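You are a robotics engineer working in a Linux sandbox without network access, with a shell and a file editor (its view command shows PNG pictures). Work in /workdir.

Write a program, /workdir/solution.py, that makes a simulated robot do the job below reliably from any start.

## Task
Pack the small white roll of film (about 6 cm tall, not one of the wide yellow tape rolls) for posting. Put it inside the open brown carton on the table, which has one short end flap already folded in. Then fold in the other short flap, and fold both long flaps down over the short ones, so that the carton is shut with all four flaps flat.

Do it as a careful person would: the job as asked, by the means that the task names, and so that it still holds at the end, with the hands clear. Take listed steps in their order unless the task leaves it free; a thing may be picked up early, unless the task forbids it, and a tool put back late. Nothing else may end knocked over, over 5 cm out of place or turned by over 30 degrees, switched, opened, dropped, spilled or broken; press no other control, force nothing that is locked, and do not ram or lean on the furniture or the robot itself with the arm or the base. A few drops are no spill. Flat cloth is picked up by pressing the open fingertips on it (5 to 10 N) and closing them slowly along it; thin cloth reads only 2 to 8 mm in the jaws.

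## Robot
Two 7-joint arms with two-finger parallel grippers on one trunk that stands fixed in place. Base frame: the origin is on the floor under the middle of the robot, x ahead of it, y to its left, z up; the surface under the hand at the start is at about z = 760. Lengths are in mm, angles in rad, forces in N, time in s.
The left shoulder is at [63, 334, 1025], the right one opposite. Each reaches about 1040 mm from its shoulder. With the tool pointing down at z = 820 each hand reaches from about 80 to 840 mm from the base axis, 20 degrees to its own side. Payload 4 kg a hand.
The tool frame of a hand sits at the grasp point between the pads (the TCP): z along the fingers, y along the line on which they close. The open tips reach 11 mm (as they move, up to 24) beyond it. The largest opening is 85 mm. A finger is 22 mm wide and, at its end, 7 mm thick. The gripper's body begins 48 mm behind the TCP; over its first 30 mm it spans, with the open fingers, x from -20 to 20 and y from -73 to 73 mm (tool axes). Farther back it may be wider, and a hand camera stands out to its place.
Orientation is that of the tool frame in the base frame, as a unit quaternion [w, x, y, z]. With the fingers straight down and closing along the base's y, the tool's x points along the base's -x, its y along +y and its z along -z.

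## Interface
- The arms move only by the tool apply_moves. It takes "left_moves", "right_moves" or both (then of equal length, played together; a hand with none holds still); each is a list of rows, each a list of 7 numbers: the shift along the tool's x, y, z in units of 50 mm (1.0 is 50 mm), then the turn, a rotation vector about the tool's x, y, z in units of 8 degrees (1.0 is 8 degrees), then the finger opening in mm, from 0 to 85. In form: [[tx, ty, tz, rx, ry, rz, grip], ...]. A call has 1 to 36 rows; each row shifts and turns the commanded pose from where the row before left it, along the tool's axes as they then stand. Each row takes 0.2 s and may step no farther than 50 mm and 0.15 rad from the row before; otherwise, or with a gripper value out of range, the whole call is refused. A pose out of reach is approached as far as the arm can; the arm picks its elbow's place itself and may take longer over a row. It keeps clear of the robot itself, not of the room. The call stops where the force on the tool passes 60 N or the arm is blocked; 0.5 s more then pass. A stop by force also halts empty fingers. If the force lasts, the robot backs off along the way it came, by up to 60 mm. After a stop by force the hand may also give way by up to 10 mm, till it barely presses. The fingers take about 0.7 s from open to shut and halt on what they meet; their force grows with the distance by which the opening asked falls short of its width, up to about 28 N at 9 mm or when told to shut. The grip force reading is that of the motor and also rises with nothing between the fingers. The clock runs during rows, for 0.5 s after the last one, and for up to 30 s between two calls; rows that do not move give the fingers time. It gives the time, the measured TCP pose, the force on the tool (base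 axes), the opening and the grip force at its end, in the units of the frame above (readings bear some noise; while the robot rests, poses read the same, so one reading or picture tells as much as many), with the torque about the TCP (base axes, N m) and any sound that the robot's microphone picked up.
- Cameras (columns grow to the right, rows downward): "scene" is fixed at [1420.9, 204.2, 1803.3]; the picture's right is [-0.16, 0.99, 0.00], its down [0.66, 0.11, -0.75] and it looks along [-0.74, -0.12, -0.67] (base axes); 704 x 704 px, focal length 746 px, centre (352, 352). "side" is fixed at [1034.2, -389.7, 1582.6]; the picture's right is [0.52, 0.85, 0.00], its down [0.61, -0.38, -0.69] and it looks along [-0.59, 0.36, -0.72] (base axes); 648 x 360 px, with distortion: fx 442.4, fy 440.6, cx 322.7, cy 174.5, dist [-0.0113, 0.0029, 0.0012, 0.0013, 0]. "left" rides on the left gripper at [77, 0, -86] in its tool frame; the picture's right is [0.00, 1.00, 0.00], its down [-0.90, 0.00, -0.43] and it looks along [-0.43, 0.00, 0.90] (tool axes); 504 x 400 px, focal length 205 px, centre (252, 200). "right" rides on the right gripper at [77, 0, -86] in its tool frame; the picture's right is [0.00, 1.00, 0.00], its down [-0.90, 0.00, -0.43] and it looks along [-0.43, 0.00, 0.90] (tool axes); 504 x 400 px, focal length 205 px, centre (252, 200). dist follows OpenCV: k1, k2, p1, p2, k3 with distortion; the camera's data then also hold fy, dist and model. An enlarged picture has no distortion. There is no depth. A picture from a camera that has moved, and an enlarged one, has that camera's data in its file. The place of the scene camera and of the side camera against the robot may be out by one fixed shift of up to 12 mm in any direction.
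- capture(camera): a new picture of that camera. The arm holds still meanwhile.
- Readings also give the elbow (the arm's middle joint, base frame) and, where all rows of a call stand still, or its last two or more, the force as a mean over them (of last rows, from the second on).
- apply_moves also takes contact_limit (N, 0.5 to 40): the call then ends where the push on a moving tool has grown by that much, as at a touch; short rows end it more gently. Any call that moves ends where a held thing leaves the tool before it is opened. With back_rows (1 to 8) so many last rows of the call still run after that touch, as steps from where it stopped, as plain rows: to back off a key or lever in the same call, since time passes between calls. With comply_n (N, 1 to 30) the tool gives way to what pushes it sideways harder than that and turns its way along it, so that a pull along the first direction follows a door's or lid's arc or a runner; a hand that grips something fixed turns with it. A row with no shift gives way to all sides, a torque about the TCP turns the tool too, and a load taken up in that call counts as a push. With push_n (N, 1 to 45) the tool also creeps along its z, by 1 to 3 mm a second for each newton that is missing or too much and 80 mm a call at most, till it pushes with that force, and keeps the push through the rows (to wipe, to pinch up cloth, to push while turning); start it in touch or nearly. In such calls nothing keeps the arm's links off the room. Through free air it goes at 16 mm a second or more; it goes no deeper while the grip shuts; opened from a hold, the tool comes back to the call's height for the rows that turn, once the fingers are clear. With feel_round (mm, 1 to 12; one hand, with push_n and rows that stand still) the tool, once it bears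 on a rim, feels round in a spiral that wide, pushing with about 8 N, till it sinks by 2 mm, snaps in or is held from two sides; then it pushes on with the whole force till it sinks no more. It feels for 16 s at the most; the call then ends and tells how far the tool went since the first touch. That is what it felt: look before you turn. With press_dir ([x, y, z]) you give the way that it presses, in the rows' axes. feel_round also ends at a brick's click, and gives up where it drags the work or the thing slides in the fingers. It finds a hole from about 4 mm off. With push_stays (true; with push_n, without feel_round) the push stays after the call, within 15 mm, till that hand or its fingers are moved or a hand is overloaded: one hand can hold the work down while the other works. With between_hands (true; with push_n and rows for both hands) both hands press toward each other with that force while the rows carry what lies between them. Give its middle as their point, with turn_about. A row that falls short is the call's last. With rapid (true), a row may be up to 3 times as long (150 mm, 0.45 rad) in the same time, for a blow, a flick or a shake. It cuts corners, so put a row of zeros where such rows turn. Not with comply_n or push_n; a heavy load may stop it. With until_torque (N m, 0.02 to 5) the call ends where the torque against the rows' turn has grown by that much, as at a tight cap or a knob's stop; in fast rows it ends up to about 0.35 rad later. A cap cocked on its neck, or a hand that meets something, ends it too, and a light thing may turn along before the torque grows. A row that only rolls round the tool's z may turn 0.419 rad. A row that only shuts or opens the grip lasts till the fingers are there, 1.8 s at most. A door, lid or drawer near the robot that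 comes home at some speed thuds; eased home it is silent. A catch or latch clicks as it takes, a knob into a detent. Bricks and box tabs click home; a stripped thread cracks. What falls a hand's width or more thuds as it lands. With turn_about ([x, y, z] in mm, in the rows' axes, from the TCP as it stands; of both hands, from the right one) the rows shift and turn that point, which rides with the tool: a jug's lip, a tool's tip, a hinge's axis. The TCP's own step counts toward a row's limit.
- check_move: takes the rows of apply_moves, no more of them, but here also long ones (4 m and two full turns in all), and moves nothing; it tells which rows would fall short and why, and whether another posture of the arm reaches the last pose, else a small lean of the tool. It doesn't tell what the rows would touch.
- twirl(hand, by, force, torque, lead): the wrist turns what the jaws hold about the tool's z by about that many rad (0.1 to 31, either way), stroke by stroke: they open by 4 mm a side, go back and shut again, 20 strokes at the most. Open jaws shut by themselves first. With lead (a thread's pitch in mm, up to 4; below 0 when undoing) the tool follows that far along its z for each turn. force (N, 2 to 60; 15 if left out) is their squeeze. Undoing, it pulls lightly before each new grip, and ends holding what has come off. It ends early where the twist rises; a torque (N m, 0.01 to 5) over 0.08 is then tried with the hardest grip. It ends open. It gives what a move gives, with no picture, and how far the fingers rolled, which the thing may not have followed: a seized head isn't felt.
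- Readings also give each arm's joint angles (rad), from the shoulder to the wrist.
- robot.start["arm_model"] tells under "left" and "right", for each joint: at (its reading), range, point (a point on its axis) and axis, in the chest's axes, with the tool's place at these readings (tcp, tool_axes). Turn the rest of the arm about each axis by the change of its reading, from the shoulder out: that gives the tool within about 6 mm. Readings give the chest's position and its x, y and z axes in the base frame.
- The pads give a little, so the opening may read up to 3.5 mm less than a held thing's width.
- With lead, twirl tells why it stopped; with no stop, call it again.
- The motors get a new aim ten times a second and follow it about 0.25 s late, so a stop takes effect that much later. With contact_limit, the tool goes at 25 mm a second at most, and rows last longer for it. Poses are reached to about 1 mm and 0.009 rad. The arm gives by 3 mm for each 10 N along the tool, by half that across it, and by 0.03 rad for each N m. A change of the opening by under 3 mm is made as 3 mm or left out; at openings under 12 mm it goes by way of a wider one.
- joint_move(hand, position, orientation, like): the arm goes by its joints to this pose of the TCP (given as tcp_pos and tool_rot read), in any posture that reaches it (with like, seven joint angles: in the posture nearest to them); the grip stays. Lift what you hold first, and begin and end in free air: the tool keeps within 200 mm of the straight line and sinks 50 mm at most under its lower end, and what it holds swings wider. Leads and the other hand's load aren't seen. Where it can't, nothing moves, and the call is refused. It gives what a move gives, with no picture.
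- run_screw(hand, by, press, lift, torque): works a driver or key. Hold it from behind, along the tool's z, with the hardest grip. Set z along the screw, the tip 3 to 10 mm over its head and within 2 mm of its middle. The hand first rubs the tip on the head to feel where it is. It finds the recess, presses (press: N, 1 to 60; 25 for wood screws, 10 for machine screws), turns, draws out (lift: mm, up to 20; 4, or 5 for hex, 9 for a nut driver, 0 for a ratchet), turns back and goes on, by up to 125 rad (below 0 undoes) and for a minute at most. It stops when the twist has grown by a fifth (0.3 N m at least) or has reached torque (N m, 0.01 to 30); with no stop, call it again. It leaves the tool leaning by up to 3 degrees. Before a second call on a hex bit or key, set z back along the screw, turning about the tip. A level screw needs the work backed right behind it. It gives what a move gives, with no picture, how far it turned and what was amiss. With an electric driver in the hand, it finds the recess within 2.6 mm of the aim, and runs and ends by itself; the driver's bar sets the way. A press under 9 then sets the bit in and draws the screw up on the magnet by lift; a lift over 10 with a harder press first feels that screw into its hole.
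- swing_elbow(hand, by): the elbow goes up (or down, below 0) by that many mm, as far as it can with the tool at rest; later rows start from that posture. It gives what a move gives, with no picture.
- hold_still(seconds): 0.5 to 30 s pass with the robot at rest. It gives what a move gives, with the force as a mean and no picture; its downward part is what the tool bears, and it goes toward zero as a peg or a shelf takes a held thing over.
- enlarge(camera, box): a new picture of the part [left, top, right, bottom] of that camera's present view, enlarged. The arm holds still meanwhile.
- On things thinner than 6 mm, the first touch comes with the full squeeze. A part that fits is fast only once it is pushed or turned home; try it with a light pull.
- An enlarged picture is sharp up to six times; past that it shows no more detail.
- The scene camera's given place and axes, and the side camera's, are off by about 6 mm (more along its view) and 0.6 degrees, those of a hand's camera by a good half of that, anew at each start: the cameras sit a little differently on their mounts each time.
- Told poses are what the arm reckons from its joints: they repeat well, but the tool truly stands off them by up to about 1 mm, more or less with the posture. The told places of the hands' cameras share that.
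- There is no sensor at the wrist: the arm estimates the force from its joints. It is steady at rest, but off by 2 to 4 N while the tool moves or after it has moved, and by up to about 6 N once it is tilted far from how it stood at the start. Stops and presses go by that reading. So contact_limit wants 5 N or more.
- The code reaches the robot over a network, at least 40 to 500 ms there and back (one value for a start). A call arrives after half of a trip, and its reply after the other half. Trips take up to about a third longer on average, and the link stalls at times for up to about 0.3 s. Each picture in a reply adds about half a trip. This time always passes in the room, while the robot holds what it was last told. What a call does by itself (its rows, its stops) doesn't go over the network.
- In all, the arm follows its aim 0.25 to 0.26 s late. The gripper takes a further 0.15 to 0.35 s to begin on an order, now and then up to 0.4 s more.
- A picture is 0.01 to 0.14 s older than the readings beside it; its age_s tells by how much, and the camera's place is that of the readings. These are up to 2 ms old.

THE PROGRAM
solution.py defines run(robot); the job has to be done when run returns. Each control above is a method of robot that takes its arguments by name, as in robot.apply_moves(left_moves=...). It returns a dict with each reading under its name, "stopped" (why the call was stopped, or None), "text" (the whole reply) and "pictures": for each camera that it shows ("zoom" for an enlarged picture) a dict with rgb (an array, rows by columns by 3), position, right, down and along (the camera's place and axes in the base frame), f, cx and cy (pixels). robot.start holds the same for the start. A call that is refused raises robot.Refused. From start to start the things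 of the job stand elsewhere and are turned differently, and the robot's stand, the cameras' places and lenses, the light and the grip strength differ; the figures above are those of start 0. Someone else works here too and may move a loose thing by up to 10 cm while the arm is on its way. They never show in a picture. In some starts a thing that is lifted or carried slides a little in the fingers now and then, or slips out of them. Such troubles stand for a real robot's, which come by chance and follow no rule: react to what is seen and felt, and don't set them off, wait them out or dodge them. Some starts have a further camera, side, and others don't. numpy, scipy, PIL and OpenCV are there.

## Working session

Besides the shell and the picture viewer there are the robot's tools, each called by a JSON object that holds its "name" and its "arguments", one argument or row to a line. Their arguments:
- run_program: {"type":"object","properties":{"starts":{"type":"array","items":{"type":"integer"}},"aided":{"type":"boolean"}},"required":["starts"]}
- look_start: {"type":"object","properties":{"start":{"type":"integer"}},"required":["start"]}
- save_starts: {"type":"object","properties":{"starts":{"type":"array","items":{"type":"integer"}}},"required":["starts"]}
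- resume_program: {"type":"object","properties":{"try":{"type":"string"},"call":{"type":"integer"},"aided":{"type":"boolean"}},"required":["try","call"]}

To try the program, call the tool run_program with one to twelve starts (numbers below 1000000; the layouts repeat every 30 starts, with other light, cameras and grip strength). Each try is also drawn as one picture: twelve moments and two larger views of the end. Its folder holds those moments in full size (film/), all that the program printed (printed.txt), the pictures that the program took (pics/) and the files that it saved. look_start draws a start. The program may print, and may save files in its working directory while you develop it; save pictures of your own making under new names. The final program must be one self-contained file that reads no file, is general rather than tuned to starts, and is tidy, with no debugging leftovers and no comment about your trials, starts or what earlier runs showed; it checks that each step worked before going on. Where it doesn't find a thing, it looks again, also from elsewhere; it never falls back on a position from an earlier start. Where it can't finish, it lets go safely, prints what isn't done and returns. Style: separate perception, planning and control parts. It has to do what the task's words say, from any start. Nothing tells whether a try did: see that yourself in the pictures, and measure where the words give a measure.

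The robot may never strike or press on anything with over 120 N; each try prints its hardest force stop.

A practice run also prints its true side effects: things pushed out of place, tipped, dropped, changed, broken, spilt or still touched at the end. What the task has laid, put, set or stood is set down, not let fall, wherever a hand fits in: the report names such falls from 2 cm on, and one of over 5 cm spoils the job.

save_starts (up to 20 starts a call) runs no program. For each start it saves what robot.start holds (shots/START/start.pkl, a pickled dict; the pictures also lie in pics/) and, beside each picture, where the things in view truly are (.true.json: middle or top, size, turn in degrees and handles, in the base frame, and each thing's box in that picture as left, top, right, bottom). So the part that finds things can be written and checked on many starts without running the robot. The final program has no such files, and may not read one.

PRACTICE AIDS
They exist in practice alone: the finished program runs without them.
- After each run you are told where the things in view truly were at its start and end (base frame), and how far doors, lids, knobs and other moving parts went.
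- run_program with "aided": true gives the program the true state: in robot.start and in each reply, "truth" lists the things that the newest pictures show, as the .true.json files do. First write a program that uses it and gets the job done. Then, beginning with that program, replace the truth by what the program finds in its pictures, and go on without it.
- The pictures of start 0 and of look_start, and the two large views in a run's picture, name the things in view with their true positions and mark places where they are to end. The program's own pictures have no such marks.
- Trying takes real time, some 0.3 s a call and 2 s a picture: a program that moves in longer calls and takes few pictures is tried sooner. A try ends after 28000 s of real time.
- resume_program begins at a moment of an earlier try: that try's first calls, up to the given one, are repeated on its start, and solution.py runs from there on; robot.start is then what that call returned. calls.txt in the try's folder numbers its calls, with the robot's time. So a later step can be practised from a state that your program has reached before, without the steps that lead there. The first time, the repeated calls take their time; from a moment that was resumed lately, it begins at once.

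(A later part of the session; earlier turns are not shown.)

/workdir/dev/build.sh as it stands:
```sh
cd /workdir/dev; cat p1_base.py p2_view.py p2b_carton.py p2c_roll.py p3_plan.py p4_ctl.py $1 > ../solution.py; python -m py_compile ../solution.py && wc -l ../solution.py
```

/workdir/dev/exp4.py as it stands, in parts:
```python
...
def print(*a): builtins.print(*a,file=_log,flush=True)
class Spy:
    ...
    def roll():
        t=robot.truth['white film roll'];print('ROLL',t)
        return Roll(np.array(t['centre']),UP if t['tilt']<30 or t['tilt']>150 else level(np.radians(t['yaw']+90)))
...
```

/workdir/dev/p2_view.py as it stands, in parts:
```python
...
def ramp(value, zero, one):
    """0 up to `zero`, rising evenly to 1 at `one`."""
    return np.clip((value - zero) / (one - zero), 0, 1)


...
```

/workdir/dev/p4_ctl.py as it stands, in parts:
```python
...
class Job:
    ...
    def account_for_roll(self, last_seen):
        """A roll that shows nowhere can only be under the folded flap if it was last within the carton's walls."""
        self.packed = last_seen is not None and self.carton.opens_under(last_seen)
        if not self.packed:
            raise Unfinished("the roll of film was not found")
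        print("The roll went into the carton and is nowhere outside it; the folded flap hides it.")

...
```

```bash
cd /workdir/dev && cat p2b_carton.py p2c_roll.py
```

```text
# ======================================================================================
# Perception: the carton, by fitting its outline to what is brown
# ======================================================================================

def carton_match(view, carton):
    """How well the carton's outline fits the brown patch: near 1 when it does, 0 or less when not."""
    return float(np.vdot(view.cover(carton.panels()), view.brown)) / max(np.count_nonzero(view.board), 1000)


def fit_carton_place(view, carton, reach=20.0):
    """The carton shifted and turned so as to fit a view; `reach` is about how far it may be off."""
    def moved(by):
        return replace(carton, x=carton.x + by[0], y=carton.y + by[1], yaw=carton.yaw + by[2] / 180)

    simplex = np.vstack([np.zeros(3), np.eye(3) * reach])
    result = optimize.minimize(lambda by: -carton_match(view, moved(by)), simplex[0], method="Nelder-Mead",
                               options={"initial_simplex": simplex, "xatol": 0.5, "fatol": 1e-3, "maxfev": 150})
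    return moved(result.x)


def search_carton(view, angles):
    """The carton with these flap angles that fits a view best, wherever it stands; None if nothing is brown."""
    if np.count_nonzero(view.board) < 1000:
        return None

    def middle(image):
        moments = cv2.moments(np.float32(image))
        return view.on_level(np.array([moments["m10"], moments["m01"]]) / max(moments["m00"], 1), Carton.TOP)

    target, guesses = middle(view.board), []
    for yaw in np.radians(np.arange(0, 360, 15)):
        guess = Carton(*target[:2], yaw, angles)
        shift = target - middle(view.cover(guess.panels()) * view.free)
        guesses.append(Carton(*(target + shift)[:2], yaw, angles))
    guesses.sort(key=lambda guess: -carton_match(view, guess))
    return max((fit_carton_place(view, guess) for guess in guesses[:5]), key=lambda fit: carton_match(view, fit))


def fit_flaps(carton, placed):
    """The carton with its flaps at the angles that fit best; `placed` pairs views with its place in each.

    A flap keeps its known angle unless another fits clearly better.
    """
    for name, known in carton.angles.items():
        def merit(angle):
            angles = carton.folded(name, angle).angles
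            match = sum(carton_match(view, replace(place, angles=angles)) for view, place in placed)
            return match - min(0.1 * abs(angle - known), 0.03)

        rough = max([known, *np.linspace(FLAT, 1.0, 18)], key=merit)
        carton = carton.folded(name, max(np.maximum(rough + np.linspace(-0.09, 0.09, 7), FLAT), key=merit))
    return carton


def measure_carton(carton, close_view, far_views):
    """The carton as a view from above shows it, starting from what was known of it; None if it does not fit.

    The far cameras help with the flaps alone, since their own places are known less well.
    """
    far = [(view, fit_carton_place(view, carton)) for view in far_views]
    far = [(view, place) for view, place in far if carton_match(view, place) > 0.7]
    fits = []
    for fit in (carton, fit_carton_place(close_view, carton, reach=40)):
        for _ in range(2):
            fit = fit_flaps(replace(fit, angles=carton.angles), [(close_view, fit)] + far)
            fit = fit_carton_place(close_view, fit, reach=6)
        changed = sum(abs(fit.angles[name] - angle) > 0.2 for name, angle in carton.angles.items())
        fits.append((carton_match(close_view, fit) - 0.02 * changed, fit))
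    match, fit = max(fits, key=lambda option: option[0])
    return fit if match > 0.82 else None


def shows_elsewhere(view, carton):
    """Whether a view, which may show only a part of the carton, has it clearly in another place."""
    now = fit_carton_place(view, carton, reach=40)
    borne_out = (view.cover(now.panels()) - view.cover(carton.panels())) * view.brown > 0.3
    gap = 2 * ndimage.distance_transform_edt(borne_out).max() / view.scale(carton.point(z=Carton.TOP + 60))
    return gap > 22 and now.shift_from(carton) > 18 and carton_match(view, now) > carton_match(view, carton) + 0.04


# ======================================================================================
# Perception: the roll, by its outline, bore, sheen and pale colour; bare table to set it on
# ======================================================================================

class RollSketches:
    """How many supposed rolls would show in a view, and how well the picture bears each of them out."""

    def __init__(self, view, centres, axes, slack):
        sight = view.place - centres
        rise = (sight * axes).sum(axis=1, keepdims=True)
        axes, rise = axes * np.where(rise < 0, -1, 1), abs(rise)
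        across = sight - rise * axes + [1e-3, 2e-3, 0]
        self.view, self.centres = view, centres
        self.frame = np.stack([unit(across), np.cross(axes, unit(across)), axes], axis=1)
        self.graze = np.arccos(np.minimum(Roll.RADIUS / np.linalg.norm(across, axis=1, keepdims=True), 0.99))
        self.end_on = (rise - Roll.HEIGHT / 2) / np.linalg.norm(sight, axis=1, keepdims=True)
        self.edges = view.edges(slack * view.scale(centres.mean(axis=0)))

    def pixels(self, radius, angle, height):
        """Pixels of points on the rolls; angle 0 faces the camera, and height 1 is the nearer end."""
        local = np.broadcast_arrays(radius * np.cos(angle), radius * np.sin(angle), height * Roll.HEIGHT / 2)
        return self.view.project(self.centres[:, None] + np.stack(local, axis=-1) @ self.frame)

    def light(self, radius, angle, height):
        return sample(self.view.colour[0], self.pixels(radius, angle, height))

    def edge_fit(self, loop, parts):
        """For each part of closed curves, how well the picture's edges run along it."""
        dx, dy = np.moveaxis(np.roll(loop, -1, axis=1) - np.roll(loop, 1, axis=1), 2, 0)
        length = np.sqrt(dx * dx + dy * dy + 1e-6)
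        cosine, sine, free = np.moveaxis(sample(self.edges, loop), 2, 0)
        fit = (cosine * (dy * dy - dx * dx) - sine * 2 * dx * dy) / length
        shown = np.maximum(free, 0.5) * length
        return np.array([fit[:, part].sum(axis=1) / shown[:, part].sum(axis=1) for part in parts])

    def outline(self):
        """The far rim, one flank, the near rim and the other flank as one closed curve."""
        arc, line = np.linspace(0, 1, 13), np.linspace(-1, 1, 6)[1:-1]
        near_rim = self.graze + arc * np.where(self.end_on > 0, 2 * (np.pi - self.graze), -2 * self.graze)
        angles = np.hstack([self.graze * (2 * arc - 1), self.graze + 0 * line, near_rim, 0 * line - self.graze])
        return self.pixels(Roll.RADIUS, angles, np.hstack([0 * arc - 1, line, 0 * arc + 1, -line]))

    def end_cue(self):
        """A dark round bore in an evenly lit end face."""
        ring = np.linspace(0, 2 * np.pi, 12, endpoint=False)[None]
        face, hole = self.light(20.0, ring, 1), self.light(8.0, ring, 1)
        darker = ramp((face - hole) / (face + 0.05), 0.1, 0.5).mean(axis=1)
        uneven = ramp(face.std(axis=1) / (face.mean(axis=1) + 0.05), 0.15, 0.4)
        return self.edge_fit(self.pixels(Roll.BORE, ring, 1), [slice(None)])[0] + darker - uneven

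    def side_cue(self):
        """A bright line along the axis, and the same shading from end to end."""
        around = self.graze * np.linspace(-0.7, 0.7, 21)
        shade = np.log(0.1 + np.array([self.light(Roll.RADIUS, around, height) for height in (-0.65, 0.0, 0.65)]))
        dark = ramp(np.median(shade[1], axis=1), np.log(0.6), np.log(0.4))
        shade -= shade.mean(axis=2, keepdims=True)
        sheen = np.median(shade[..., 3:-3] - np.maximum(shade[..., :-6], shade[..., 6:]), axis=0).max(axis=1)
        return ramp(sheen, 0, 0.08) - ramp(np.sqrt(shade.var(axis=0).mean(axis=1)), 0.03, 0.11) - dark

    def match(self):
        """About 0.7 for the roll itself, and under 0.5 for other things."""
        outline = self.outline()
        whole, *parts = self.edge_fit(outline, [slice(None), slice(0, 13), slice(13, 17), slice(17, 30), slice(30, 34)])
        inner = 0.8 * outline[:, ::2] + 0.2 * outline.mean(axis=1, keepdims=True)
        free = sample(self.view.free, inner)
        pale = (sample(self.view.pale, inner) * free).sum(axis=1) / np.maximum(free.sum(axis=1), 8)
        from_end = 0.4 * whole + 0.3 * self.end_cue()
        from_side = 0.65 * whole + 0.25 * np.min(parts, axis=0) + 0.15 * self.side_cue() + 0.05
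        share = ramp(self.end_on[:, 0], 0.2, 0.55)
        return ramp(pale, 0.25, 0.7) * (share * from_end + (1 - share) * from_side)


def roll_match(views, centres, axes, slack):
    """How well supposed rolls fit some views, if they may be off by about `slack`."""
    return np.mean([RollSketches(view, centres, axes, slack).match() for view in views], axis=0)


def fit_roll(views, roll, reach=5.0, keep_height=False):
    """How well the roll fits the views at best, and where it then is."""
    either = (0, -1, 1)
    moves = np.array(list(product(either, either, (0,) if keep_height else either, (0,) if roll.stands else either)), float)
    for size in reach * 0.75 ** np.arange(10):
        centres = roll.centre + size * moves[:, :3] * [1, 1, 1.5]
        axes = Rotation.from_rotvec(moves[:, 3:] * UP * size / 35).apply(roll.axis)
        match = roll_match(views, centres, axes, max(size / 2, 1.2))
        roll = Roll(centres[match.argmax()], axes[match.argmax()])
    return float(match.max()), roll


def search_roll(view, around, radius, feet=(TABLE_Z,), count=4):
    """Fits of the roll within `radius` of a point, standing or lying at the heights `feet`; the best first."""
    stances = [(5.0, Roll.HEIGHT / 2, np.array([UP])),
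               (6.5, Roll.RADIUS, np.array([level(angle) for angle in np.radians(np.arange(0, 180, 15))]))]
    guesses = []
    for foot, (step, rise, axes) in product(feet, stances):
        grid = level_grid(at_height(around, foot + rise), radius, step)
        pixels, patch = view.project(grid), (2 * round(Roll.RADIUS / step) + 1,) * 2
        pale = cv2.blur(sample(view.pale * view.free, pixels), patch)
        busy = cv2.blur(np.linalg.norm(sample(view.edges(1.0), pixels)[..., :2], axis=2), patch)
        cells = np.argwhere((pale > 0.45) & (busy > 0.06) & (grid[..., 0] > NEAREST_X))
        best, best_axis = np.zeros(pale.shape), np.zeros(grid.shape)
        for first in range(0, len(cells), 3000):
            batch = tuple(cells[first:first + 3000].T)
            match = np.array([roll_match([view], grid[batch], np.tile(axis, (len(batch[0]), 1)), step / 2.8)
                              for axis in axes])
            best[batch], best_axis[batch] = match.max(axis=0), axes[match.argmax(axis=0)]
        peaks = map(tuple, np.argwhere((best == ndimage.maximum_filter(best, 5)) & (best > 0.15)))
        guesses += [Roll(grid[peak], best_axis[peak]) for peak in sorted(peaks, key=lambda peak: -best[peak])[:count]]
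    return sorted((fit_roll([view], guess, reach=4, keep_height=True) for guess in guesses), key=lambda fit: -fit[0])


def support_under(roll, carton):
    """The height of the table or of the part of the carton that the roll rests on; None if it is neither."""
    supports = (TABLE_Z + Carton.FLOOR, Carton.TOP + 2) if carton.distance(roll.centre) == 0 else (TABLE_Z + 1,)
    return next((z for z in supports if abs(roll.foot - z) < 14), None)


def settled(roll, carton):
    """The roll at the exact height of what it rests on, where that is known."""
    support = support_under(roll, carton)
    return roll if support is None else Roll(roll.centre + UP * (support - roll.foot), roll.axis)


def best_of_pair(views, guesses, carton):
    """The best fit of the roll to two views; a fit at an odd height counts for less."""
    fits = [fit_roll(views, guess, reach=6) for guess in guesses]
    fits = [(match - 0.08 * (support_under(roll, carton) is None), roll) for match, roll in fits]
    return max(fits, key=lambda fit: fit[0])


def track_roll(views, roll):
    """The roll in the last of some views, if it is still about where it was; else None.

    The earlier views help to place it, unless it has moved since.
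    """
    match, now = fit_roll(views[-1:], roll)
    if match < 0.32:
        return None
    joint_match, joint = fit_roll(views, now, reach=3)
    return joint if joint_match > match - 0.08 else now


def bare_spots(view, around, carton):
    """Spots of bare table near a point, with room for the roll and a hand; the roomiest first."""
    step = 5.0
    grid = level_grid(at_height(around, TABLE_Z), 330, step)
    pixels = view.project(grid)
    light = sample(view.colour[0], pixels)
    taken = 1 - sample(view.pale * view.free, pixels) * ramp(light, 0.45, 0.62)
    marked = ramp(ndimage.gaussian_gradient_magnitude(light, 0.8), 0.006, 0.02)

    def share(image, radius):
        disc = cv2.getStructuringElement(cv2.MORPH_ELLIPSE, (2 * round(radius / step) + 1,) * 2)
        return cv2.filter2D(np.float32(image), -1, np.float32(disc / disc.sum()), borderType=cv2.BORDER_REPLICATE)

    cost = 3 * share(taken, 80) + share(taken, 150) + share(marked, 40) + np.linalg.norm(grid - around, axis=2) / 2000
    usable = (share(taken, 45) < 0.2) & (carton.distance(grid) > 85)
    spots = []
    for spot in grid[usable][np.argsort(cost[usable])]:
        if len(spots) < 40 and all(apart(spot, other) > 28 for other in spots):
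            spots.append(spot)
    return spots
```

```bash
cd /workdir/dev && cat p3_plan.py
```

```text
# ======================================================================================
# Planning: grasps, places to set the roll down, strokes that fold the flaps, viewpoints
# ======================================================================================

TRAVEL_Z = 1080.0           # the hands travel this high, well over the standing flaps
GRIP_DEPTH = 16.0           # the TCP lies this far under the roll's top
GRIP_WIDTH, RELEASE_WIDTH = 40.0, 76.0
PRESS_RADIUS = 91.0         # a flap is pressed home this far from its crease
LEANS = np.radians([0, 8, 16, 24, 32, 40, 48, 56])


def grasp_pose(roll, axes):
    rise = Roll.HEIGHT / 2 - GRIP_DEPTH if roll.stands else 3.0
    return Pose(roll.centre + UP * rise, axes)


def heights(pose, top, count=4):
    return [pose.at_height(z) for z in np.linspace(pose.place[2], top, count)]


def spare_depth(roll, axes):
    """How far short of its grasp the hand may stop with the fingertips still on the roll's full width."""
    return 18.0 if roll.stands or abs(axes[:, 1] @ roll.axis) > 0.7 else 8.0


def grasp_options(roll, outward):
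    """Tool axes that fit the roll, each with a cost that grows the more it leans and turns."""
    for lean in (*LEANS, *-LEANS[1:4]):
        cost = lean if lean >= 0 else 0.7 - lean
        if roll.stands:
            for offset in np.radians(np.arange(-150, 151, 15)):
                yield cost + 0.35 * abs(offset), pointing_down(outward + offset, lean, outward + offset)
            continue
        for quarter, skew in product(range(4), (0.0, 0.22, -0.22)):
            heading = bearing(roll.axis) + quarter * np.pi / 2 + skew
            offset = np.arccos(np.cos(heading - outward))
            for cant in (0.0, 0.25, -0.25) if quarter % 2 == 0 else (0.0,):
                axes = turn(level(heading), cant) @ pointing_down(heading, lean, heading)
                yield cost + 0.35 * offset + 3 * abs(skew) + 1.5 * abs(cant), axes


def grasp_axes(roll, outward, failed):
    """Tool axes that fit the roll; the plainest, and those least like the `failed` grasps, first."""
    ranked = []
    for cost, axes in grasp_options(roll, outward):
        alike = [other for other in failed if abs(axes[:, 1] @ other.axes[:, 1]) > 0.85]
        if all(axes[:, 2] @ other.axes[:, 2] < 0.975 for other in alike):
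            ranked.append((cost + 0.6 * len(alike), axes))
    return [axes for _, axes in sorted(ranked, key=lambda option: option[0])]


def grasps(arm, roll, carton, failed=(), count=12):
    """Grasps that an arm can make on the roll; those that come close to the carton last."""
    obstacles = carton.surface()
    obstacles = obstacles[np.linalg.norm(obstacles - roll.centre, axis=1) < 400]
    roomy, tight = [], []
    for axes in grasp_axes(roll, arm.towards(roll.centre), failed):
        grasp = grasp_pose(roll, axes)
        way = heights(grasp, grasp.place[2] + 180, 6)
        if arm.reaches(way[::5]):
            room = min(clearance(pose, OPEN_WIDTH, obstacles) for pose in way)
            (roomy if room > 12 else tight).append((room, grasp))
        if len(roomy) == count:
            break
    tight.sort(key=lambda option: -option[0])
    return [grasp for room, grasp in roomy + tight if room > 0][:count]


def moved_grasp(grasp, roll, foot, by):
    """Where the hand is once the roll rests on the point `foot`, turned about the upright `by`."""
    spin = turn(UP, by)
    return Pose(foot + spin @ (grasp.place - at_height(roll.centre, roll.foot)), spin @ grasp.axes)


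def plan_into_carton(arm, grasp, roll, carton, least_room):
    """The roomiest pose in which the hand sets the roll on the carton's floor, or None."""
    obstacles = carton.surface()
    radius = Roll.RADIUS if roll.stands else np.hypot(Roll.RADIUS, Roll.HEIGHT / 2)
    walls = np.array([Carton.LENGTH, Carton.WIDTH]) / 2 - Carton.BOARD
    best, best_score = None, -np.inf
    for along in (-30, -55, -80):
        for across in (0, 25, -25, 50, -50):
            foot = carton.point(along, across, TABLE_Z + Carton.FLOOR)
            roll_room = min(walls[0] + along, walls[0] - Flap.LENGTH - along, walls[1] - abs(across)) - radius
            for offset in np.radians([0, 20, -20, 45, -45, 75, -75]):
                pose = moved_grasp(grasp, roll, foot, arm.towards(foot) + offset - bearing(grasp.axes[:, 0]))
                way = heights(pose, TRAVEL_Z, 6)
                if min(roll_room, 40) - 3 * abs(offset) <= best_score or not arm.reaches(way):
                    continue
                room = min(roll_room, 40, *(clearance(p, RELEASE_WIDTH, obstacles) for p in way[:4]))
                if room >= least_room and room - 3 * abs(offset) > best_score:
                    best, best_score = pose, room - 3 * abs(offset)
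    return best


def plan_packing(arm, roll, carton, failed=()):
    """A grasp with which an arm can take the roll and set it into the carton, or None."""
    tried = []
    for grasp in grasps(arm, roll, carton, failed):
        steepness = round(-grasp.axes[2, 2], 3)
        if steepness not in tried:
            tried.append(steepness)
            if plan_into_carton(arm, grasp, roll, carton, least_room=20) is not None:
                return grasp
    return None


def plan_onto_table(arm, grasp, roll, spot, carton, least_room=30.0):
    """The pose in which the hand sets the roll on a spot of the table, or None."""
    obstacles = carton.surface()
    for offset in np.radians([0, 25, -25, 50, -50]):
        pose = moved_grasp(grasp, roll, spot, arm.towards(spot) + offset - bearing(grasp.axes[:, 0]))
        way = heights(pose, TRAVEL_Z)
        if arm.reaches(way) and min(clearance(p, OPEN_WIDTH, obstacles) for p in way) > least_room:
            return pose
    return None


def plan_relay(giver, taker, roll, spots, carton, failed=()):
    """A grasp, and the first of the spots from which the taker can pack the roll; else None for both."""
    options = grasps(giver, roll, carton, failed)
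    for spot in spots:
        grasp = next((g for g in options if plan_onto_table(giver, g, roll, spot, carton) is not None), None)
        there = Roll(spot + UP * (roll.centre[2] - roll.foot), roll.axis)
        if grasp is not None and plan_packing(taker, there, carton) is not None:
            return grasp, spot
    return None, None


def carrying_height(start, goal, carton):
    """The least height at which the hand takes the roll from one pose to another, clear of the carton."""
    obstacles = carton.surface()
    for z in np.arange(max(start.place[2], goal.place[2]) + 110, TRAVEL_Z, 15):
        way = [Pose(at_height(place, z), axes) for place in np.linspace(start.place, goal.place, 12)
               for axes in (start.axes, goal.axes)]
        below = obstacles[obstacles[:, 2] > z - 85, :2]
        if all(clearance(pose, RELEASE_WIDTH, obstacles) > 25
               and np.linalg.norm(below - pose.place[:2], axis=1).min(initial=99) > 60 for pose in way):
            return z
    return TRAVEL_Z


def fingertip_on(flap, angle, axes, radius):
    """The pose in which the shut fingertips touch the flap's outer face when it stands at `angle`."""
    face = flap.face(angle)
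    offset = Carton.BOARD / 2 + abs(face @ axes[:, :2]) @ SHUT_TIP[:2]
    return Pose(flap.hinge + flap.span(angle) * radius + face * offset - axes[:, 2] * SHUT_TIP[2], axes)


def plan_fold(arm, carton, name):
    """The poses along which the fingertips push a flap from behind it to just short of flat, or None."""
    flap = carton.flap(name)
    others, everything = carton.surface(without=name), carton.surface()
    outward = arm.towards(flap.hinge)
    best, best_score = None, -np.inf
    for lean in LEANS:
        for offset in np.radians([0, 25, -25, 50, -50, 75, -75]):
            axes = pointing_down(outward + offset, lean, outward)
            for lead in (35, 50, 65, 80):
                cost = 20 * lean + 4 * abs(offset) + lead / 20
                if 25 - cost <= best_score:
                    continue
                arc = np.linspace([flap.angle, Flap.LENGTH - 17], [FLAT + 0.09, PRESS_RADIUS], 12)
                stroke = [fingertip_on(flap, angle, axes, radius) for angle, radius in arc]
                stroke.insert(0, stroke[0].shifted(flap.face(min(flap.angle, 0.0)) * lead))
                way_in, way_out = heights(stroke[0], TRAVEL_Z), heights(stroke[-1], TRAVEL_Z)
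                if not arm.reaches(way_in + stroke[::2] + way_out):
                    continue
                room = min(25, *(clearance(pose, 0, everything) for pose in way_in),
                           *(clearance(pose, 0, others) for pose in stroke[:-1:2] + way_out[1:]))
                if room > 6 and room - cost > best_score:
                    best, best_score = stroke, room - cost
    return best


def look_pose(arm, target, distance):
    """A pose from which the hand's camera looks at a point from above, as steeply as the arm can."""
    outward = arm.towards(target)
    for lean in np.radians([16, 24, 32, 40, 48, 8, 0, 56, 64]):
        for back in (0.0, 0.25, 0.5, 0.8):
            sight = UP * distance - level(outward) * distance * back
            axes = pointing_down(outward, lean, outward)
            pose = Pose(target + sight - axes @ CAMERA, axes)
            if back <= lean and arm.slack(pose) > 0:
                return pose
    return None


def second_look(arm, first, roll, carton):
    """A pose beside the first, from which the camera sees the roll from another side; if it lies, its end."""
    eye = first.place + first.axes @ CAMERA
    obstacles = carton.surface() - roll.centre
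    best, best_merit = first, 0.0
    for angle, length in product(np.radians(np.arange(0, 360, 22.5)), (60, 110, 170)):
        sight = at_height(level(angle) * length, eye[2] - roll.centre[2])
        pose = first.shifted(roll.centre + sight - eye)
        x, y, z = -sight @ pose.axes
        off_line = obstacles - np.outer(np.maximum(obstacles @ unit(sight), 0), unit(sight))
        merit = min(apart(pose.place, first.place), 130) + abs(sight @ roll.axis) * (not roll.stands)
        merit += 12 * min(np.linalg.norm(off_line[obstacles[:, 2] > 25], axis=1).min(initial=40), 40)
        if merit > best_merit and -0.58 < x / z < 0.16 and abs(y / z) < 0.7 and arm.slack(pose) > 0:
            best, best_merit = pose, merit
    return best


def rest_pose(arm):
    """A pose on the arm's own side, out of the other arm's and the cameras' way."""
    outward = np.sign(arm.shoulder[1]) * 0.9
    return Pose(at_height(arm.shoulder + level(outward) * 360, 1180), pointing_down(outward, 0.2, outward))
```

```bash
cd /workdir/dev && cat p4_ctl.py
```

```text
# ======================================================================================
# Control: one hand
# ======================================================================================

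class Hand:
    """The motions of one arm and its gripper, and its camera."""

    def __init__(self, robot, readings, side):
        self.robot, self.readings, self.side = robot, readings, side
        self.arm = ArmModel(robot.start["arm_model"][side], robot.start["chest position"])
        self.opening = OPEN_WIDTH

    @property
    def pose(self):
        w, x, y, z = self.readings[self.side + "_tool_rot"]
        return Pose(np.array(self.readings[self.side + "_tcp_pos"], float),
                    Rotation.from_quat([x, y, z, w]).as_matrix())

    @property
    def width(self):
        return self.readings[self.side + "_width"]

    @property
    def holds_roll(self):
        return self.opening == GRIP_WIDTH and 2 * Roll.RADIUS - 8 < self.width < Roll.HEIGHT + 8

    def is_at(self, pose, within):
        here = self.pose
        twist = Rotation.from_matrix(here.axes.T @ pose.axes).magnitude()
        return np.linalg.norm(here.place - pose.place) < within and twist < 0.02 + within / 200

    def view(self):
        blocks = finger_blocks(self.pose, self.width)
        if self.holds_roll:
            blocks.append(self.pose.place + np.array(list(product((-33, 33), (-33, 33), (-20, 55)))) @ self.pose.axes.T)
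        return View(self.robot.capture(camera=self.side)["pictures"][self.side], blocks)

    def _apply(self, rows, **options):
        """Play rows; returns why they were stopped, or None."""
        for first in range(0, len(rows), 36):
            reply = self.robot.apply_moves(**{self.side + "_moves": rows[first:first + 36]}, **options)
            self.readings.update(reply)
            if reply["stopped"]:
                return reply["stopped"]
        return None

    def follow(self, poses, step=30.0, **options):
        """Go through poses along straight lines; returns why the hand was stopped, or None."""
        rows, here = [], self.pose
        for goal in poses:
            twist = Rotation.from_matrix(here.axes.T @ goal.axes).as_rotvec()
            count = int(max(np.linalg.norm(goal.place - here.place) / step, np.linalg.norm(twist) / 0.11)) + 1
            shift, axes = (goal.place - here.place) / count, here.axes
            for _ in range(count):
                rows.append([*map(float, shift @ axes / 50), *map(float, np.degrees(twist) / 8 / count), self.opening])
                axes = axes @ turn(twist, 1 / count)
            here = goal
        return self._apply(rows, **options)

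    def go(self, pose, step=30.0):
        """Go to a pose through free air; returns whether the hand got there."""
        stopped = self.follow([pose], step)
        if not stopped and not self.is_at(pose, 4) and self.is_at(pose, 25):
            stopped = self.follow([pose], 10)
        return not stopped and self.is_at(pose, 7)

    def feel(self, pose, step=5.0):
        """Go slowly towards a pose; returns whether something stopped the hand on the way.

        The force reading drifts, so a stop counts only if a second push gets no farther.
        """
        stopped_at = None
        for _ in range(6):
            if not self.follow([pose], step, contact_limit=7.0):
                return False
            if stopped_at is not None and np.linalg.norm(self.pose.place - stopped_at) < 3:
                break
            stopped_at, step = self.pose.place, 2.0
        return True

    def grip(self, opening):
        self.opening = float(opening)
        self._apply([[0.0] * 6 + [self.opening]] * 3)

    def rise(self, z=TRAVEL_Z):
        """Go straight up, as far towards z as the arm reaches."""
        way = [pose for pose in heights(self.pose, z, 12)[1:] if self.arm.slack(pose) > -0.1]
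        if way and self.pose.place[2] < z - 10:
            self.follow(way[-1:])

    def travel(self, pose):
        """Take the empty hand to a pose by way of the travelling height, with the elbow up."""
        if self.is_at(pose, 4):
            return
        self.rise()
        above = pose.at_height(max(pose.place[2], TRAVEL_Z))
        if self.arm.slack(above) < -0.05:
            above = look_pose(self.arm, at_height(pose.place, TABLE_Z), 420) or rest_pose(self.arm)
        x, y, z, w = Rotation.from_matrix(above.axes).as_quat().tolist()
        try:
            self.readings.update(self.robot.joint_move(hand=self.side, position=above.place.tolist(),
                                                       orientation=[w, x, y, z], like=self.arm.joints(above).tolist()))
        except self.robot.Refused:
            self.go(above)
        if not self.is_at(above, 25) or not (self.is_at(pose, 4) or self.go(pose)):
            raise Unfinished(f"the {self.side} hand did not get to {pose.place.round()}")

    def rest(self):
        if not self.is_at(rest_pose(self.arm), 25):
            self.travel(rest_pose(self.arm))


class Hands:
    """Both hands; one works while the other rests."""

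    def __init__(self, robot):
        readings = dict(robot.start)
        self.both = [Hand(robot, readings, side) for side in HANDS]

    def other(self, hand):
        return self.both[hand is self.both[0]]

    def nearest_first(self, point):
        return sorted(self.both, key=lambda hand: apart(hand.arm.shoulder, point))

    def bring(self, hand, pose):
        self.other(hand).rest()
        hand.travel(pose)

    def rest(self):
        for hand in sorted(self.both, key=lambda hand: -abs(hand.pose.place[1])):
            hand.rest()


# ======================================================================================
# Control: looking for things
# ======================================================================================

SURE_MATCH, LIKELY_MATCH = 0.5, 0.42
SURE_INSIDE = 0.35          # less will do inside the carton, where nothing else is pale


class Scout:
    """Takes the cameras to where they are needed, and keeps track of the carton."""

    def __init__(self, robot, hands):
        self.robot, self.hands = robot, hands
        self.fixed_cameras = [name for name in ("scene", "side") if name in robot.start["pictures"]]
        self.carton = None
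        self.doubted = None

    def far_views(self):
        self.hands.rest()
        return [View(self.robot.capture(camera=name)["pictures"][name]) for name in self.fixed_cameras]

    def hand_over(self, point, distance):
        """Bring the nearest hand's camera over a point; returns that hand, or None if none gets there."""
        for hand in self.hands.nearest_first(point):
            pose = look_pose(hand.arm, point, distance)
            if pose is not None:
                self.hands.bring(hand, pose)
                if hand.opening != OPEN_WIDTH:
                    hand.grip(OPEN_WIDTH)
                return hand
        return None

    def sweep(self):
        """Views of the whole table within reach, each with the point that it looks at."""
        for y, x in product((0, 300, -300, 600, -600), (480, 780)):
            point = np.array([x, y, TABLE_Z])
            hand = self.hand_over(point, 430)
            if hand is not None:
                yield point, hand.view()

    def carton_guesses(self, far_views):
        if self.carton is not None:
            yield self.carton
        angles = (self.carton or Carton(0, 0, 0)).angles
        for view in chain(far_views, (view for _, view in self.sweep())):
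            guess = search_carton(view, angles)
            if guess is not None and carton_match(view, guess) > 0.7:
                yield guess

    def locate_carton(self):
        """Find where the carton stands and how its flaps are."""
        far_views = self.far_views()
        for guess in self.carton_guesses(far_views):
            for _ in range(2):
                hand = self.hand_over(guess.point(z=Carton.TOP), 420)
                seen = hand and measure_carton(guess, hand.view(), far_views)
                if seen is None:
                    break
                if apart(seen.point(), guess.point()) < 50:
                    self.carton = seen
                    return
                guess = seen
        raise Unfinished("the carton was not found")

    def carton_moved(self, hand):
        """Whether a hand over the carton sees it elsewhere; an alarm that measuring disproved is not repeated."""
        disproved = self.doubted is not None and self.carton.shift_from(self.doubted) < 12
        moved = not disproved and shows_elsewhere(hand.view(), self.carton)
        self.doubted = self.carton if moved else None
        return moved

    def inspect(self, point, radius):
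        """Look for the roll near a point, closely and from two sides; returns the match and the roll."""
        hand = self.hand_over(at_height(point, TABLE_Z + 30), 320)
        if hand is None:
            return 0.0, None
        first = hand.view()
        fits = search_roll(first, point, radius, feet=TABLE_Z + np.array([0, 38, 75]), count=3)
        if not fits or fits[0][0] < 0.3:
            return 0.0, None
        hand.go(second_look(hand.arm, hand.pose, fits[0][1], self.carton))
        return best_of_pair([first, hand.view()], [roll for _, roll in fits[:8]], self.carton)

    def roll_leads(self, last_seen):
        """Places where the roll may be, each with how far off it may be; the likeliest first."""
        if last_seen is not None:
            yield last_seen, 160
        fits = [fit for view in self.far_views() for fit in search_roll(view, np.array([450.0, 0, 0]), 750)]
        for match, roll in sorted(fits, key=lambda fit: -fit[0])[:5]:
            if match > 0.36:
                yield roll.centre, 100
        yield self.carton.point(-50), 130
        for point, view in self.sweep():
            for match, roll in search_roll(view, point, 220)[:2]:
                if match > 0.4:
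                    yield roll.centre, 70

    def find_roll(self, last_seen=None):
        """The roll, or None if it shows nowhere."""
        best_match, best, looked = LIKELY_MATCH, None, []
        for point, radius in self.roll_leads(last_seen):
            if all(apart(point, other) > 40 for other in looked):
                looked.append(point)
                match, roll = self.inspect(point, radius)
                if match > SURE_MATCH or (match > SURE_INSIDE and self.carton.holds(roll)):
                    return roll
                if match > best_match:
                    best_match, best = match, roll
        return best

    def relay_spots(self):
        """Lists of bare spots between the arms, each from another viewpoint."""
        for x, y in ((600, -40), (780, -120), (450, 40)):
            point = np.array([x, y, TABLE_Z])
            hand = self.hand_over(point, 430)
            if hand is not None:
                yield bare_spots(hand.view(), point, self.carton)


# ======================================================================================
# Control: the job
# ======================================================================================

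class Job:
    """Packs the roll and folds the flaps, checking each step and doing it again where it failed."""

    def __init__(self, robot):
        self.robot = robot
        self.hands = Hands(robot)
        self.scout = Scout(robot, self.hands)
        self.failed_grasps = []
        self.lost_at = None
        self.taken_at = None
        self.packed = False

    @property
    def carton(self):
        return self.scout.carton

    def choose_grasp(self, roll):
        """A hand, its grasp, and the spot by way of which the roll goes (None: straight in); None if there is no way.

        Straight in comes first; but once a grasp has failed, the nearest hand does, as it comes down most steeply.
        """
        failed = [grasp for grasp in self.failed_grasps if apart(grasp.place, roll.centre) < 30]
        packers, nearest = self.hands.nearest_first(self.carton.point()), self.hands.nearest_first(roll.centre)
        ways = [(hand, True) for hand in packers] + [(hand, False) for hand in nearest if not self.packed]
        for hand, straight in sorted(ways, key=lambda way: bool(failed) and way[0] is not nearest[0]):
            if straight:
                plans = [(plan_packing(hand.arm, roll, self.carton, failed), None)]
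            else:
                plans = (plan_relay(hand.arm, packers[0].arm, roll, spots, self.carton, failed)
                         for spots in self.scout.relay_spots())
            for grasp, spot in plans:
                if grasp is not None:
                    return hand, grasp, spot
        return None

    def take(self, hand, roll, axes):
        """Close in on the roll by sight and grip it; returns the roll as gripped, or None.

        Losing sight of it ends the approach, unless it was lost and found again in this very place.
        """
        def grasp(gap=0.0):
            return grasp_pose(settled(roll, self.carton), axes).shifted(UP * gap)

        def look(views):
            return track_roll(views, roll) or (roll if shaded else None)

        shaded = self.lost_at is not None and apart(self.lost_at, roll.centre) < 12
        self.lost_at, views = roll.centre, []
        self.hands.bring(hand, grasp(170))
        hand.grip(OPEN_WIDTH)
        for gap in (65, 55):
            views.append(hand.view())
            roll = look(views)
            if roll is None or not hand.go(grasp(gap)):
                return None
        hand.feel(grasp())
        now = look([hand.view()])
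        if now is None or apart(now.centre, roll.centre) > 9:
            return None
        self.lost_at = None
        if hand.is_at(grasp(), spare_depth(roll, axes)):
            hand.grip(GRIP_WIDTH)
        if not hand.holds_roll:
            self.failed_grasps.append(grasp())
            return None
        self.taken_at = hand.pose
        return settled(roll, self.carton)

    def carry(self, hand, poses):
        """Take the held roll through poses; returns whether the hand still holds it."""
        for pose in poses:
            for _ in range(3):
                arrived = hand.go(pose, step=22)
                if not arrived:
                    hand.grip(GRIP_WIDTH)
                if arrived or not hand.holds_roll or abs(np.array(hand.readings[hand.side + "_force"])).max() > 20:
                    break
            if not hand.holds_roll:
                return False
            if not arrived:
                raise Unfinished("the hand was blocked while it carried the roll")
        return True

    def set_down(self, hand, pose):
        """Lower the roll till it bears on what is below, and let go; returns whether it was held till then."""
        if not self.carry(hand, [pose.shifted(UP * 55)]):
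            return False
        touched = hand.feel(pose.shifted(-UP * 25), step=3)
        hand.grip(GRIP_WIDTH)
        if not hand.holds_roll:
            return False
        if not touched:
            raise Unfinished("there was nothing to set the roll on")
        hand.grip(RELEASE_WIDTH)
        hand.go(hand.pose.shifted(UP * 70), step=15)
        return True

    def deliver(self, hand, roll, spot):
        """Bring the held roll to a spot or, with none, into the carton; returns whether it was set down."""
        grasp = hand.pose
        for _ in range(3):
            goal = (plan_into_carton(hand.arm, grasp, roll, self.carton, least_room=10) if spot is None
                    else plan_onto_table(hand.arm, grasp, roll, spot, self.carton, least_room=15))
            if goal is None:
                break
            z = max(carrying_height(grasp, goal, self.carton), hand.pose.place[2])
            if not self.carry(hand, [hand.pose.at_height(z), goal.at_height(z)]):
                return False
            if spot is not None or not self.scout.carton_moved(hand):
                return self.set_down(hand, goal)
            break
        self.put_back(hand)
        return False

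    def put_back(self, hand):
        z = max(carrying_height(hand.pose, self.taken_at, self.carton), hand.pose.place[2])
        if self.carry(hand, [hand.pose.at_height(z), self.taken_at.at_height(z)]):
            self.set_down(hand, self.taken_at)

    def pack_roll(self):
        """Bring the roll into the carton; one that fell in is set down afresh, if a hand fits round it."""
        self.scout.locate_carton()
        last_seen, delivered, tries_inside = None, False, 0
        for _ in range(16):
            roll = self.scout.find_roll(last_seen)
            if roll is None:
                return self.account_for_roll(last_seen)
            self.packed = self.carton.holds(roll)
            tries_inside += self.packed
            done = self.packed and (delivered or tries_inside > 3)
            plan = None if done else self.choose_grasp(settled(roll, self.carton))
            if plan is None:
                break
            hand, grasp, spot = plan
            held = self.take(hand, roll, grasp.axes)
            if held is None:
                last_seen, delivered = roll.centre, False
                hand.grip(OPEN_WIDTH)
                continue
            self.packed = False
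            delivered = self.deliver(hand, held, spot)
            last_seen = hand.pose.place
            if not delivered:
                self.scout.locate_carton()
        if not self.packed:
            raise Unfinished("the roll could not be brought into the carton")

    def account_for_roll(self, last_seen):
        """A roll that shows nowhere can only be under the folded flap if it was last within the carton's walls."""
        self.packed = last_seen is not None and self.carton.opens_under(last_seen)
        if not self.packed:
            raise Unfinished("the roll of film was not found")
        print("The roll went into the carton and is nowhere outside it; the folded flap hides it.")

    def fold(self, name):
        """Push a flap over and press it home; the height of the touch tells how flat it lies."""
        for hand in self.hands.nearest_first(self.carton.point()):
            stroke = plan_fold(hand.arm, self.carton, name)
            if stroke is not None:
                break
        else:
            raise Unfinished(f"no hand can reach the {name}")
        hand.grip(0)
        self.hands.bring(hand, stroke[0].at_height(TRAVEL_Z))
        if self.scout.carton_moved(hand) or hand.feel(stroke[0]):
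            return
        if hand.follow(stroke[1:], step=5, contact_limit=15.0):
            return
        home = fingertip_on(self.carton.flap(name), FLAT, stroke[-1].axes, PRESS_RADIUS)
        if hand.feel(home.shifted(-UP * 12), step=2):
            rise = max(hand.pose.place[2] - home.place[2], 0.0)
            self.scout.carton = self.carton.folded(name, FLAT + rise / PRESS_RADIUS)

    def flaps_up(self):
        return [name for name in (SHUT_END, OPEN_END, SIDE_A, SIDE_B) if not self.carton.is_flat(name)]

    def shut_carton(self):
        for _ in range(9):
            self.scout.locate_carton()
            flaps = self.flaps_up()
            if not flaps:
                return
            if flaps[0] in (SHUT_END, OPEN_END) and not {SIDE_A, SIDE_B} <= set(flaps):
                raise Unfinished("a long flap is down while a short one is not")
            self.fold(flaps[0])
        raise Unfinished("the flaps did not stay flat")

    def not_done(self):
        left = [] if self.packed else ["put the roll into the carton"]
        return left + ["fold the " + name for name in (self.flaps_up() if self.carton else (OPEN_END, SIDE_A, SIDE_B))]

    def withdraw(self):
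        """Set down what is still held, and take the hands clear."""
        for hand in self.hands.both:
            if hand.holds_roll:
                self.put_back(hand)
        self.hands.rest()


def run(robot):
    job = Job(robot)
    try:
        job.pack_roll()
        job.shut_carton()
        print("The roll is packed and the carton is shut.")
    except (Unfinished, robot.Refused) as trouble:
        print(f"Stopped: {trouble}. Not done: {'; '.join(job.not_done())}.")
    try:
        job.withdraw()
    except (Unfinished, robot.Refused) as trouble:
        print(f"The hands could not be taken clear: {trouble}.")
```

```bash
cd /workdir/dev && awk 'length > 120 {print FILENAME": "FNR": "length": "$0}' p1_base.py p2_view.py p2b_carton.py p2c_roll.py p3_plan.py p4_ctl.py; python -m pyflakes ../solution.py 2>&1 | head; python -m pycodestyle --max-line-length=120 ../solution.py 2>&1 | head -20; grep -n -B3 "^# ====" ../solution.py | grep -v "# ====\|# [A-Z]" | head -60; cat spy.py; ls
```

```text
p2_view.py: 68: 123:         fits = ramp(yellow, 0.08, 0.19) * ramp(yellow, 0.62, 0.46) * ramp(red, 0.04, 0.12) * ramp(red - yellow, 0.14, 0.04)
p2c_roll.py: 82: 124:     moves = np.array(list(product(either, either, (0,) if keep_height else either, (0,) if roll.stands else either)), float)
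python3.13: No module named pyflakes
python3.13: No module named pycodestyle
25-    """A step could not be done."""
26-
27-
--
267-        return all(self.slack(pose) > 0 for pose in poses)
268-
269-
--
375-    return middle + np.stack(np.meshgrid(offsets, offsets, [0.0]), axis=-1)[:, :, 0]
376-
377-
--
455-    return gap > 22 and now.shift_from(carton) > 18 and carton_match(view, now) > carton_match(view, carton) + 0.04
456-
457-
--
619-    return spots
620-
621-
--
830-    return Pose(at_height(arm.shoulder + level(outward) * 360, 1180), pointing_down(outward, 0.2, outward))
831-
832-
--
964-            hand.rest()
965-
966-
--
1083-                yield bare_spots(hand.view(), point, self.carton)
1084-
1085-

import pickle,builtins,time as _time
_log=open('log.txt','w')
def log(*a): builtins.print(*a,file=_log,flush=True)
np.set_printoptions(precision=1,suppress=True,linewidth=200)
def _fmt(o):
    if isinstance(o,Roll): return f"Roll{o.centre}{'S' if o.stands else 'L%d'%np.degrees(bearing(o.axis))}"
    if isinstance(o,Carton): return f"Carton({o.x:.0f},{o.y:.0f},{np.degrees(o.yaw):.0f},{np.degrees(list(o.angles.values())).round()})"
    if isinstance(o,Pose): return f"Pose{o.place.round()}lean{np.degrees(np.arccos(-o.axes[2,2].clip(-1,1))):.0f}"
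    if isinstance(o,Hand): return o.side
    if isinstance(o,(list,tuple)): return '['+', '.join(_fmt(x) for x in o[:4])+']'
    if isinstance(o,float): return f'{o:.2f}'
    return str(o)
_tag=['start']
def _wrap(owner,name):
    f=getattr(owner,name) if owner else globals()[name]
    def g(*a,**k):
        t=_time.process_time()
        if owner: _tag.append(name)
        try: r=f(*a,**k)
        finally:
            if owner: _tag.pop()
        log(f'{name} -> {_fmt(r)} ({_time.process_time()-t:.1f}s)');return r
    if owner: setattr(owner,name,g)
    else: globals()[name]=g
for _n in('measure_carton','search_roll','best_of_pair','track_roll','bare_spots','carrying_height','plan_fold'): _wrap(None,_n)
for _n in('carton_moved','inspect','find_roll','locate_carton'): _wrap(Scout,_n)
for _n in('choose_grasp','take','deliver','set_down','fold','put_back'): _wrap(Job,_n)
class Spy:
    def __init__(s,r): s.r=r;s.start=r.start;s.Refused=r.Refused;s.truth={};s.n=0;s.w={};s.data=[];s.note(r.start,'start',{})
    def note(s,o,name,kw):
        now={t['name']:t for t in o.get('truth',[]) or []};s.truth.update(now)
        r=now.get('white film roll');s.w.update({h:o[h+'_width'] for h in HANDS if h+'_width' in o})
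        if name in('apply_moves','joint_move'):
            h=kw.get('hand') or ('left' if 'left_moves' in kw else 'right')
            log('     ',s.n,name[:5],o['time_s'],h,o[h+'_tcp_pos'],'w',o[h+'_width'],o[h+'_finger_force'],'F',o[h+'_force'],(r['centre'],r['tilt']) if r else '',(o['stopped'] or '')[:70],[l[:80] for l in o['text'].split('\n') if not l.startswith(('left','right','chest','time','stopped'))] or '')
        for c,p in (o.get('pictures') or {}).items():
            if name=='capture': log('     ',s.n,'pic',c,len(s.data),(r['centre'],r['tilt'],r['yaw']) if r else '')
            s.data.append(dict(n=s.n,cam=kw.get('camera',c),pic={**p,'rgb':cv2.imencode('.png',p['rgb'])[1]},truth=dict(s.truth),fresh=list(now),tag=_tag[-1],width=s.w.get(c)))
    def __getattr__(s,name):
        def f(**kw):
            s.n+=1;o=getattr(s.r,name)(**kw);s.note(o,name,kw);return o
        return f
_run=run
def run(robot):
    robot=Spy(robot)
    try: _run(robot)
    finally:
        with open('data.pkl','wb') as f: pickle.dump(robot.data,f)
a.png
b.png
build.sh
c2.pkl
cands.pkl
common.py
exp2.py
exp3.py
exp4.py
inject.py
lib0.py
m_scene0.png
m_scene12.png
m_scene24.png
mont.py
p1_base.py
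p2_view.py
p2b_carton.py
p2c_roll.py
p3_plan.py
p4_ctl.py
scen.py
scen77.py
show.sh
spy.py
sum.py
t1.py
t10.py
t11.py
t12.py
t13.py
t14.py
t15.py
t16.py
t2.py
t3.py
t4.py
t5.py
t6.py
t7.py
t8.py
t9.py
tortho.py
tplan.py
```

```bash
cd /workdir/dev && python - <<'EOF'
import re
def sub(fn, a, b):
    s=open(fn).read(); assert s.count(a)==1,(fn,a,s.count(a)); open(fn,'w').write(s.replace(a,b))
sub('p2_view.py',
"""        fits = ramp(yellow, 0.08, 0.19) * ramp(yellow, 0.62, 0.46) * ramp(red, 0.04, 0.12) * ramp(red - yellow, 0.14, 0.04)
        return (2 * fits - 1) * ramp(light, 0.05, 0.15) * self.free
""",
"""        yellowish = ramp(yellow, 0.08, 0.19) * ramp(yellow, 0.62, 0.46)
        reddish = ramp(red, 0.04, 0.12) * ramp(red - yellow, 0.14, 0.04)
        return (2 * yellowish * reddish - 1) * ramp(light, 0.05, 0.15) * self.free
""")
sub('p2c_roll.py',
"""    either = (0, -1, 1)
    moves = np.array(list(product(either, either, (0,) if keep_height else either, (0,) if roll.stands else either)), float)
""",
"""    either = (0.0, -1.0, 1.0)
    lifts, spins = either[:1] if keep_height else either, either[:1] if roll.stands else either
    moves = np.array(list(product(either, either, lifts, spins)))
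""")
sub('p4_ctl.py',
"""                return self.account_for_roll(last_seen)
""",
"""                self.account_for_roll(last_seen)
                return
""")
sub('p4_ctl.py',
"""            if not hand.holds_roll:
                return False
            if not arrived:
""",
"""            if not hand.holds_roll:
                print("The roll slipped out of the fingers on its way.")
                return False
            if not arrived:
""")
sub('p4_ctl.py',
"""        if not hand.holds_roll:
            return False
        if not touched:
""",
"""        if not hand.holds_roll:
            print("The roll slipped out of the fingers as it was lowered.")
            return False
        if not touched:
""")
sub('p4_ctl.py',
"""            if held is None:
                last_seen, delivered = roll.centre, False
""",
"""            if held is None:
                print("The roll was not gripped where it had been seen; looking for it again.")
                last_seen, delivered = roll.centre, False
""")
EOF
sh build.sh; awk 'length > 120 {print FNR": "length}' ../solution.py
python - <<'EOF'
import ast,re
src=open('/workdir/solution.py').read();t=ast.parse(src)
names=set()
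for n in ast.walk(t):
    if isinstance(n,(ast.FunctionDef,ast.ClassDef)): names.add(n.name)
    elif isinstance(n,ast.Name) and isinstance(n.ctx,ast.Store): names.add(n.id)
    elif isinstance(n,ast.alias): names.add((n.asname or n.name).split('.')[0])
    elif isinstance(n,ast.Attribute) and isinstance(n.ctx,ast.Store): names.add(n.attr)
    elif isinstance(n,ast.arg): names.add(n.arg)
print([n for n in names if len(re.findall(r'\b'+n+r'\b',src))<2])
print(re.findall(r'(?i).*\b(?:open\(|truth|pickle|debug|trial|start \d).*',src))
EOF
```

```text
1306 ../solution.py
[]
[]
```

```bash
cd /workdir && for d in shots/*/; do n=$(basename $d); if [ -z "$(ls $d/pics | grep side)" ]; then echo "no side: $n"; fi; done; ls shots | wc -l; ls runs | tail -3; du -sh runs; df -h . | tail -1
```

```text
40
015_start82
015_start86
015_start89
3.1G	runs
/dev/vda        252G  4.7G   77G   6% /
```

```bash
cd /workdir/dev && cat > noside.py <<'EOF'

_run2=run
class _NoSide:
    def __init__(s,r):
        s.r=r;s.Refused=r.Refused;s.start={**r.start,'pictures':{k:v for k,v in r.start['pictures'].items() if k!='side'}}
    def __getattr__(s,n): return getattr(s.r,n)
def run(robot): _run2(_NoSide(robot))
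EOF
sh build.sh "spy.py noside.py"
```

```text
1362 ../solution.py
```

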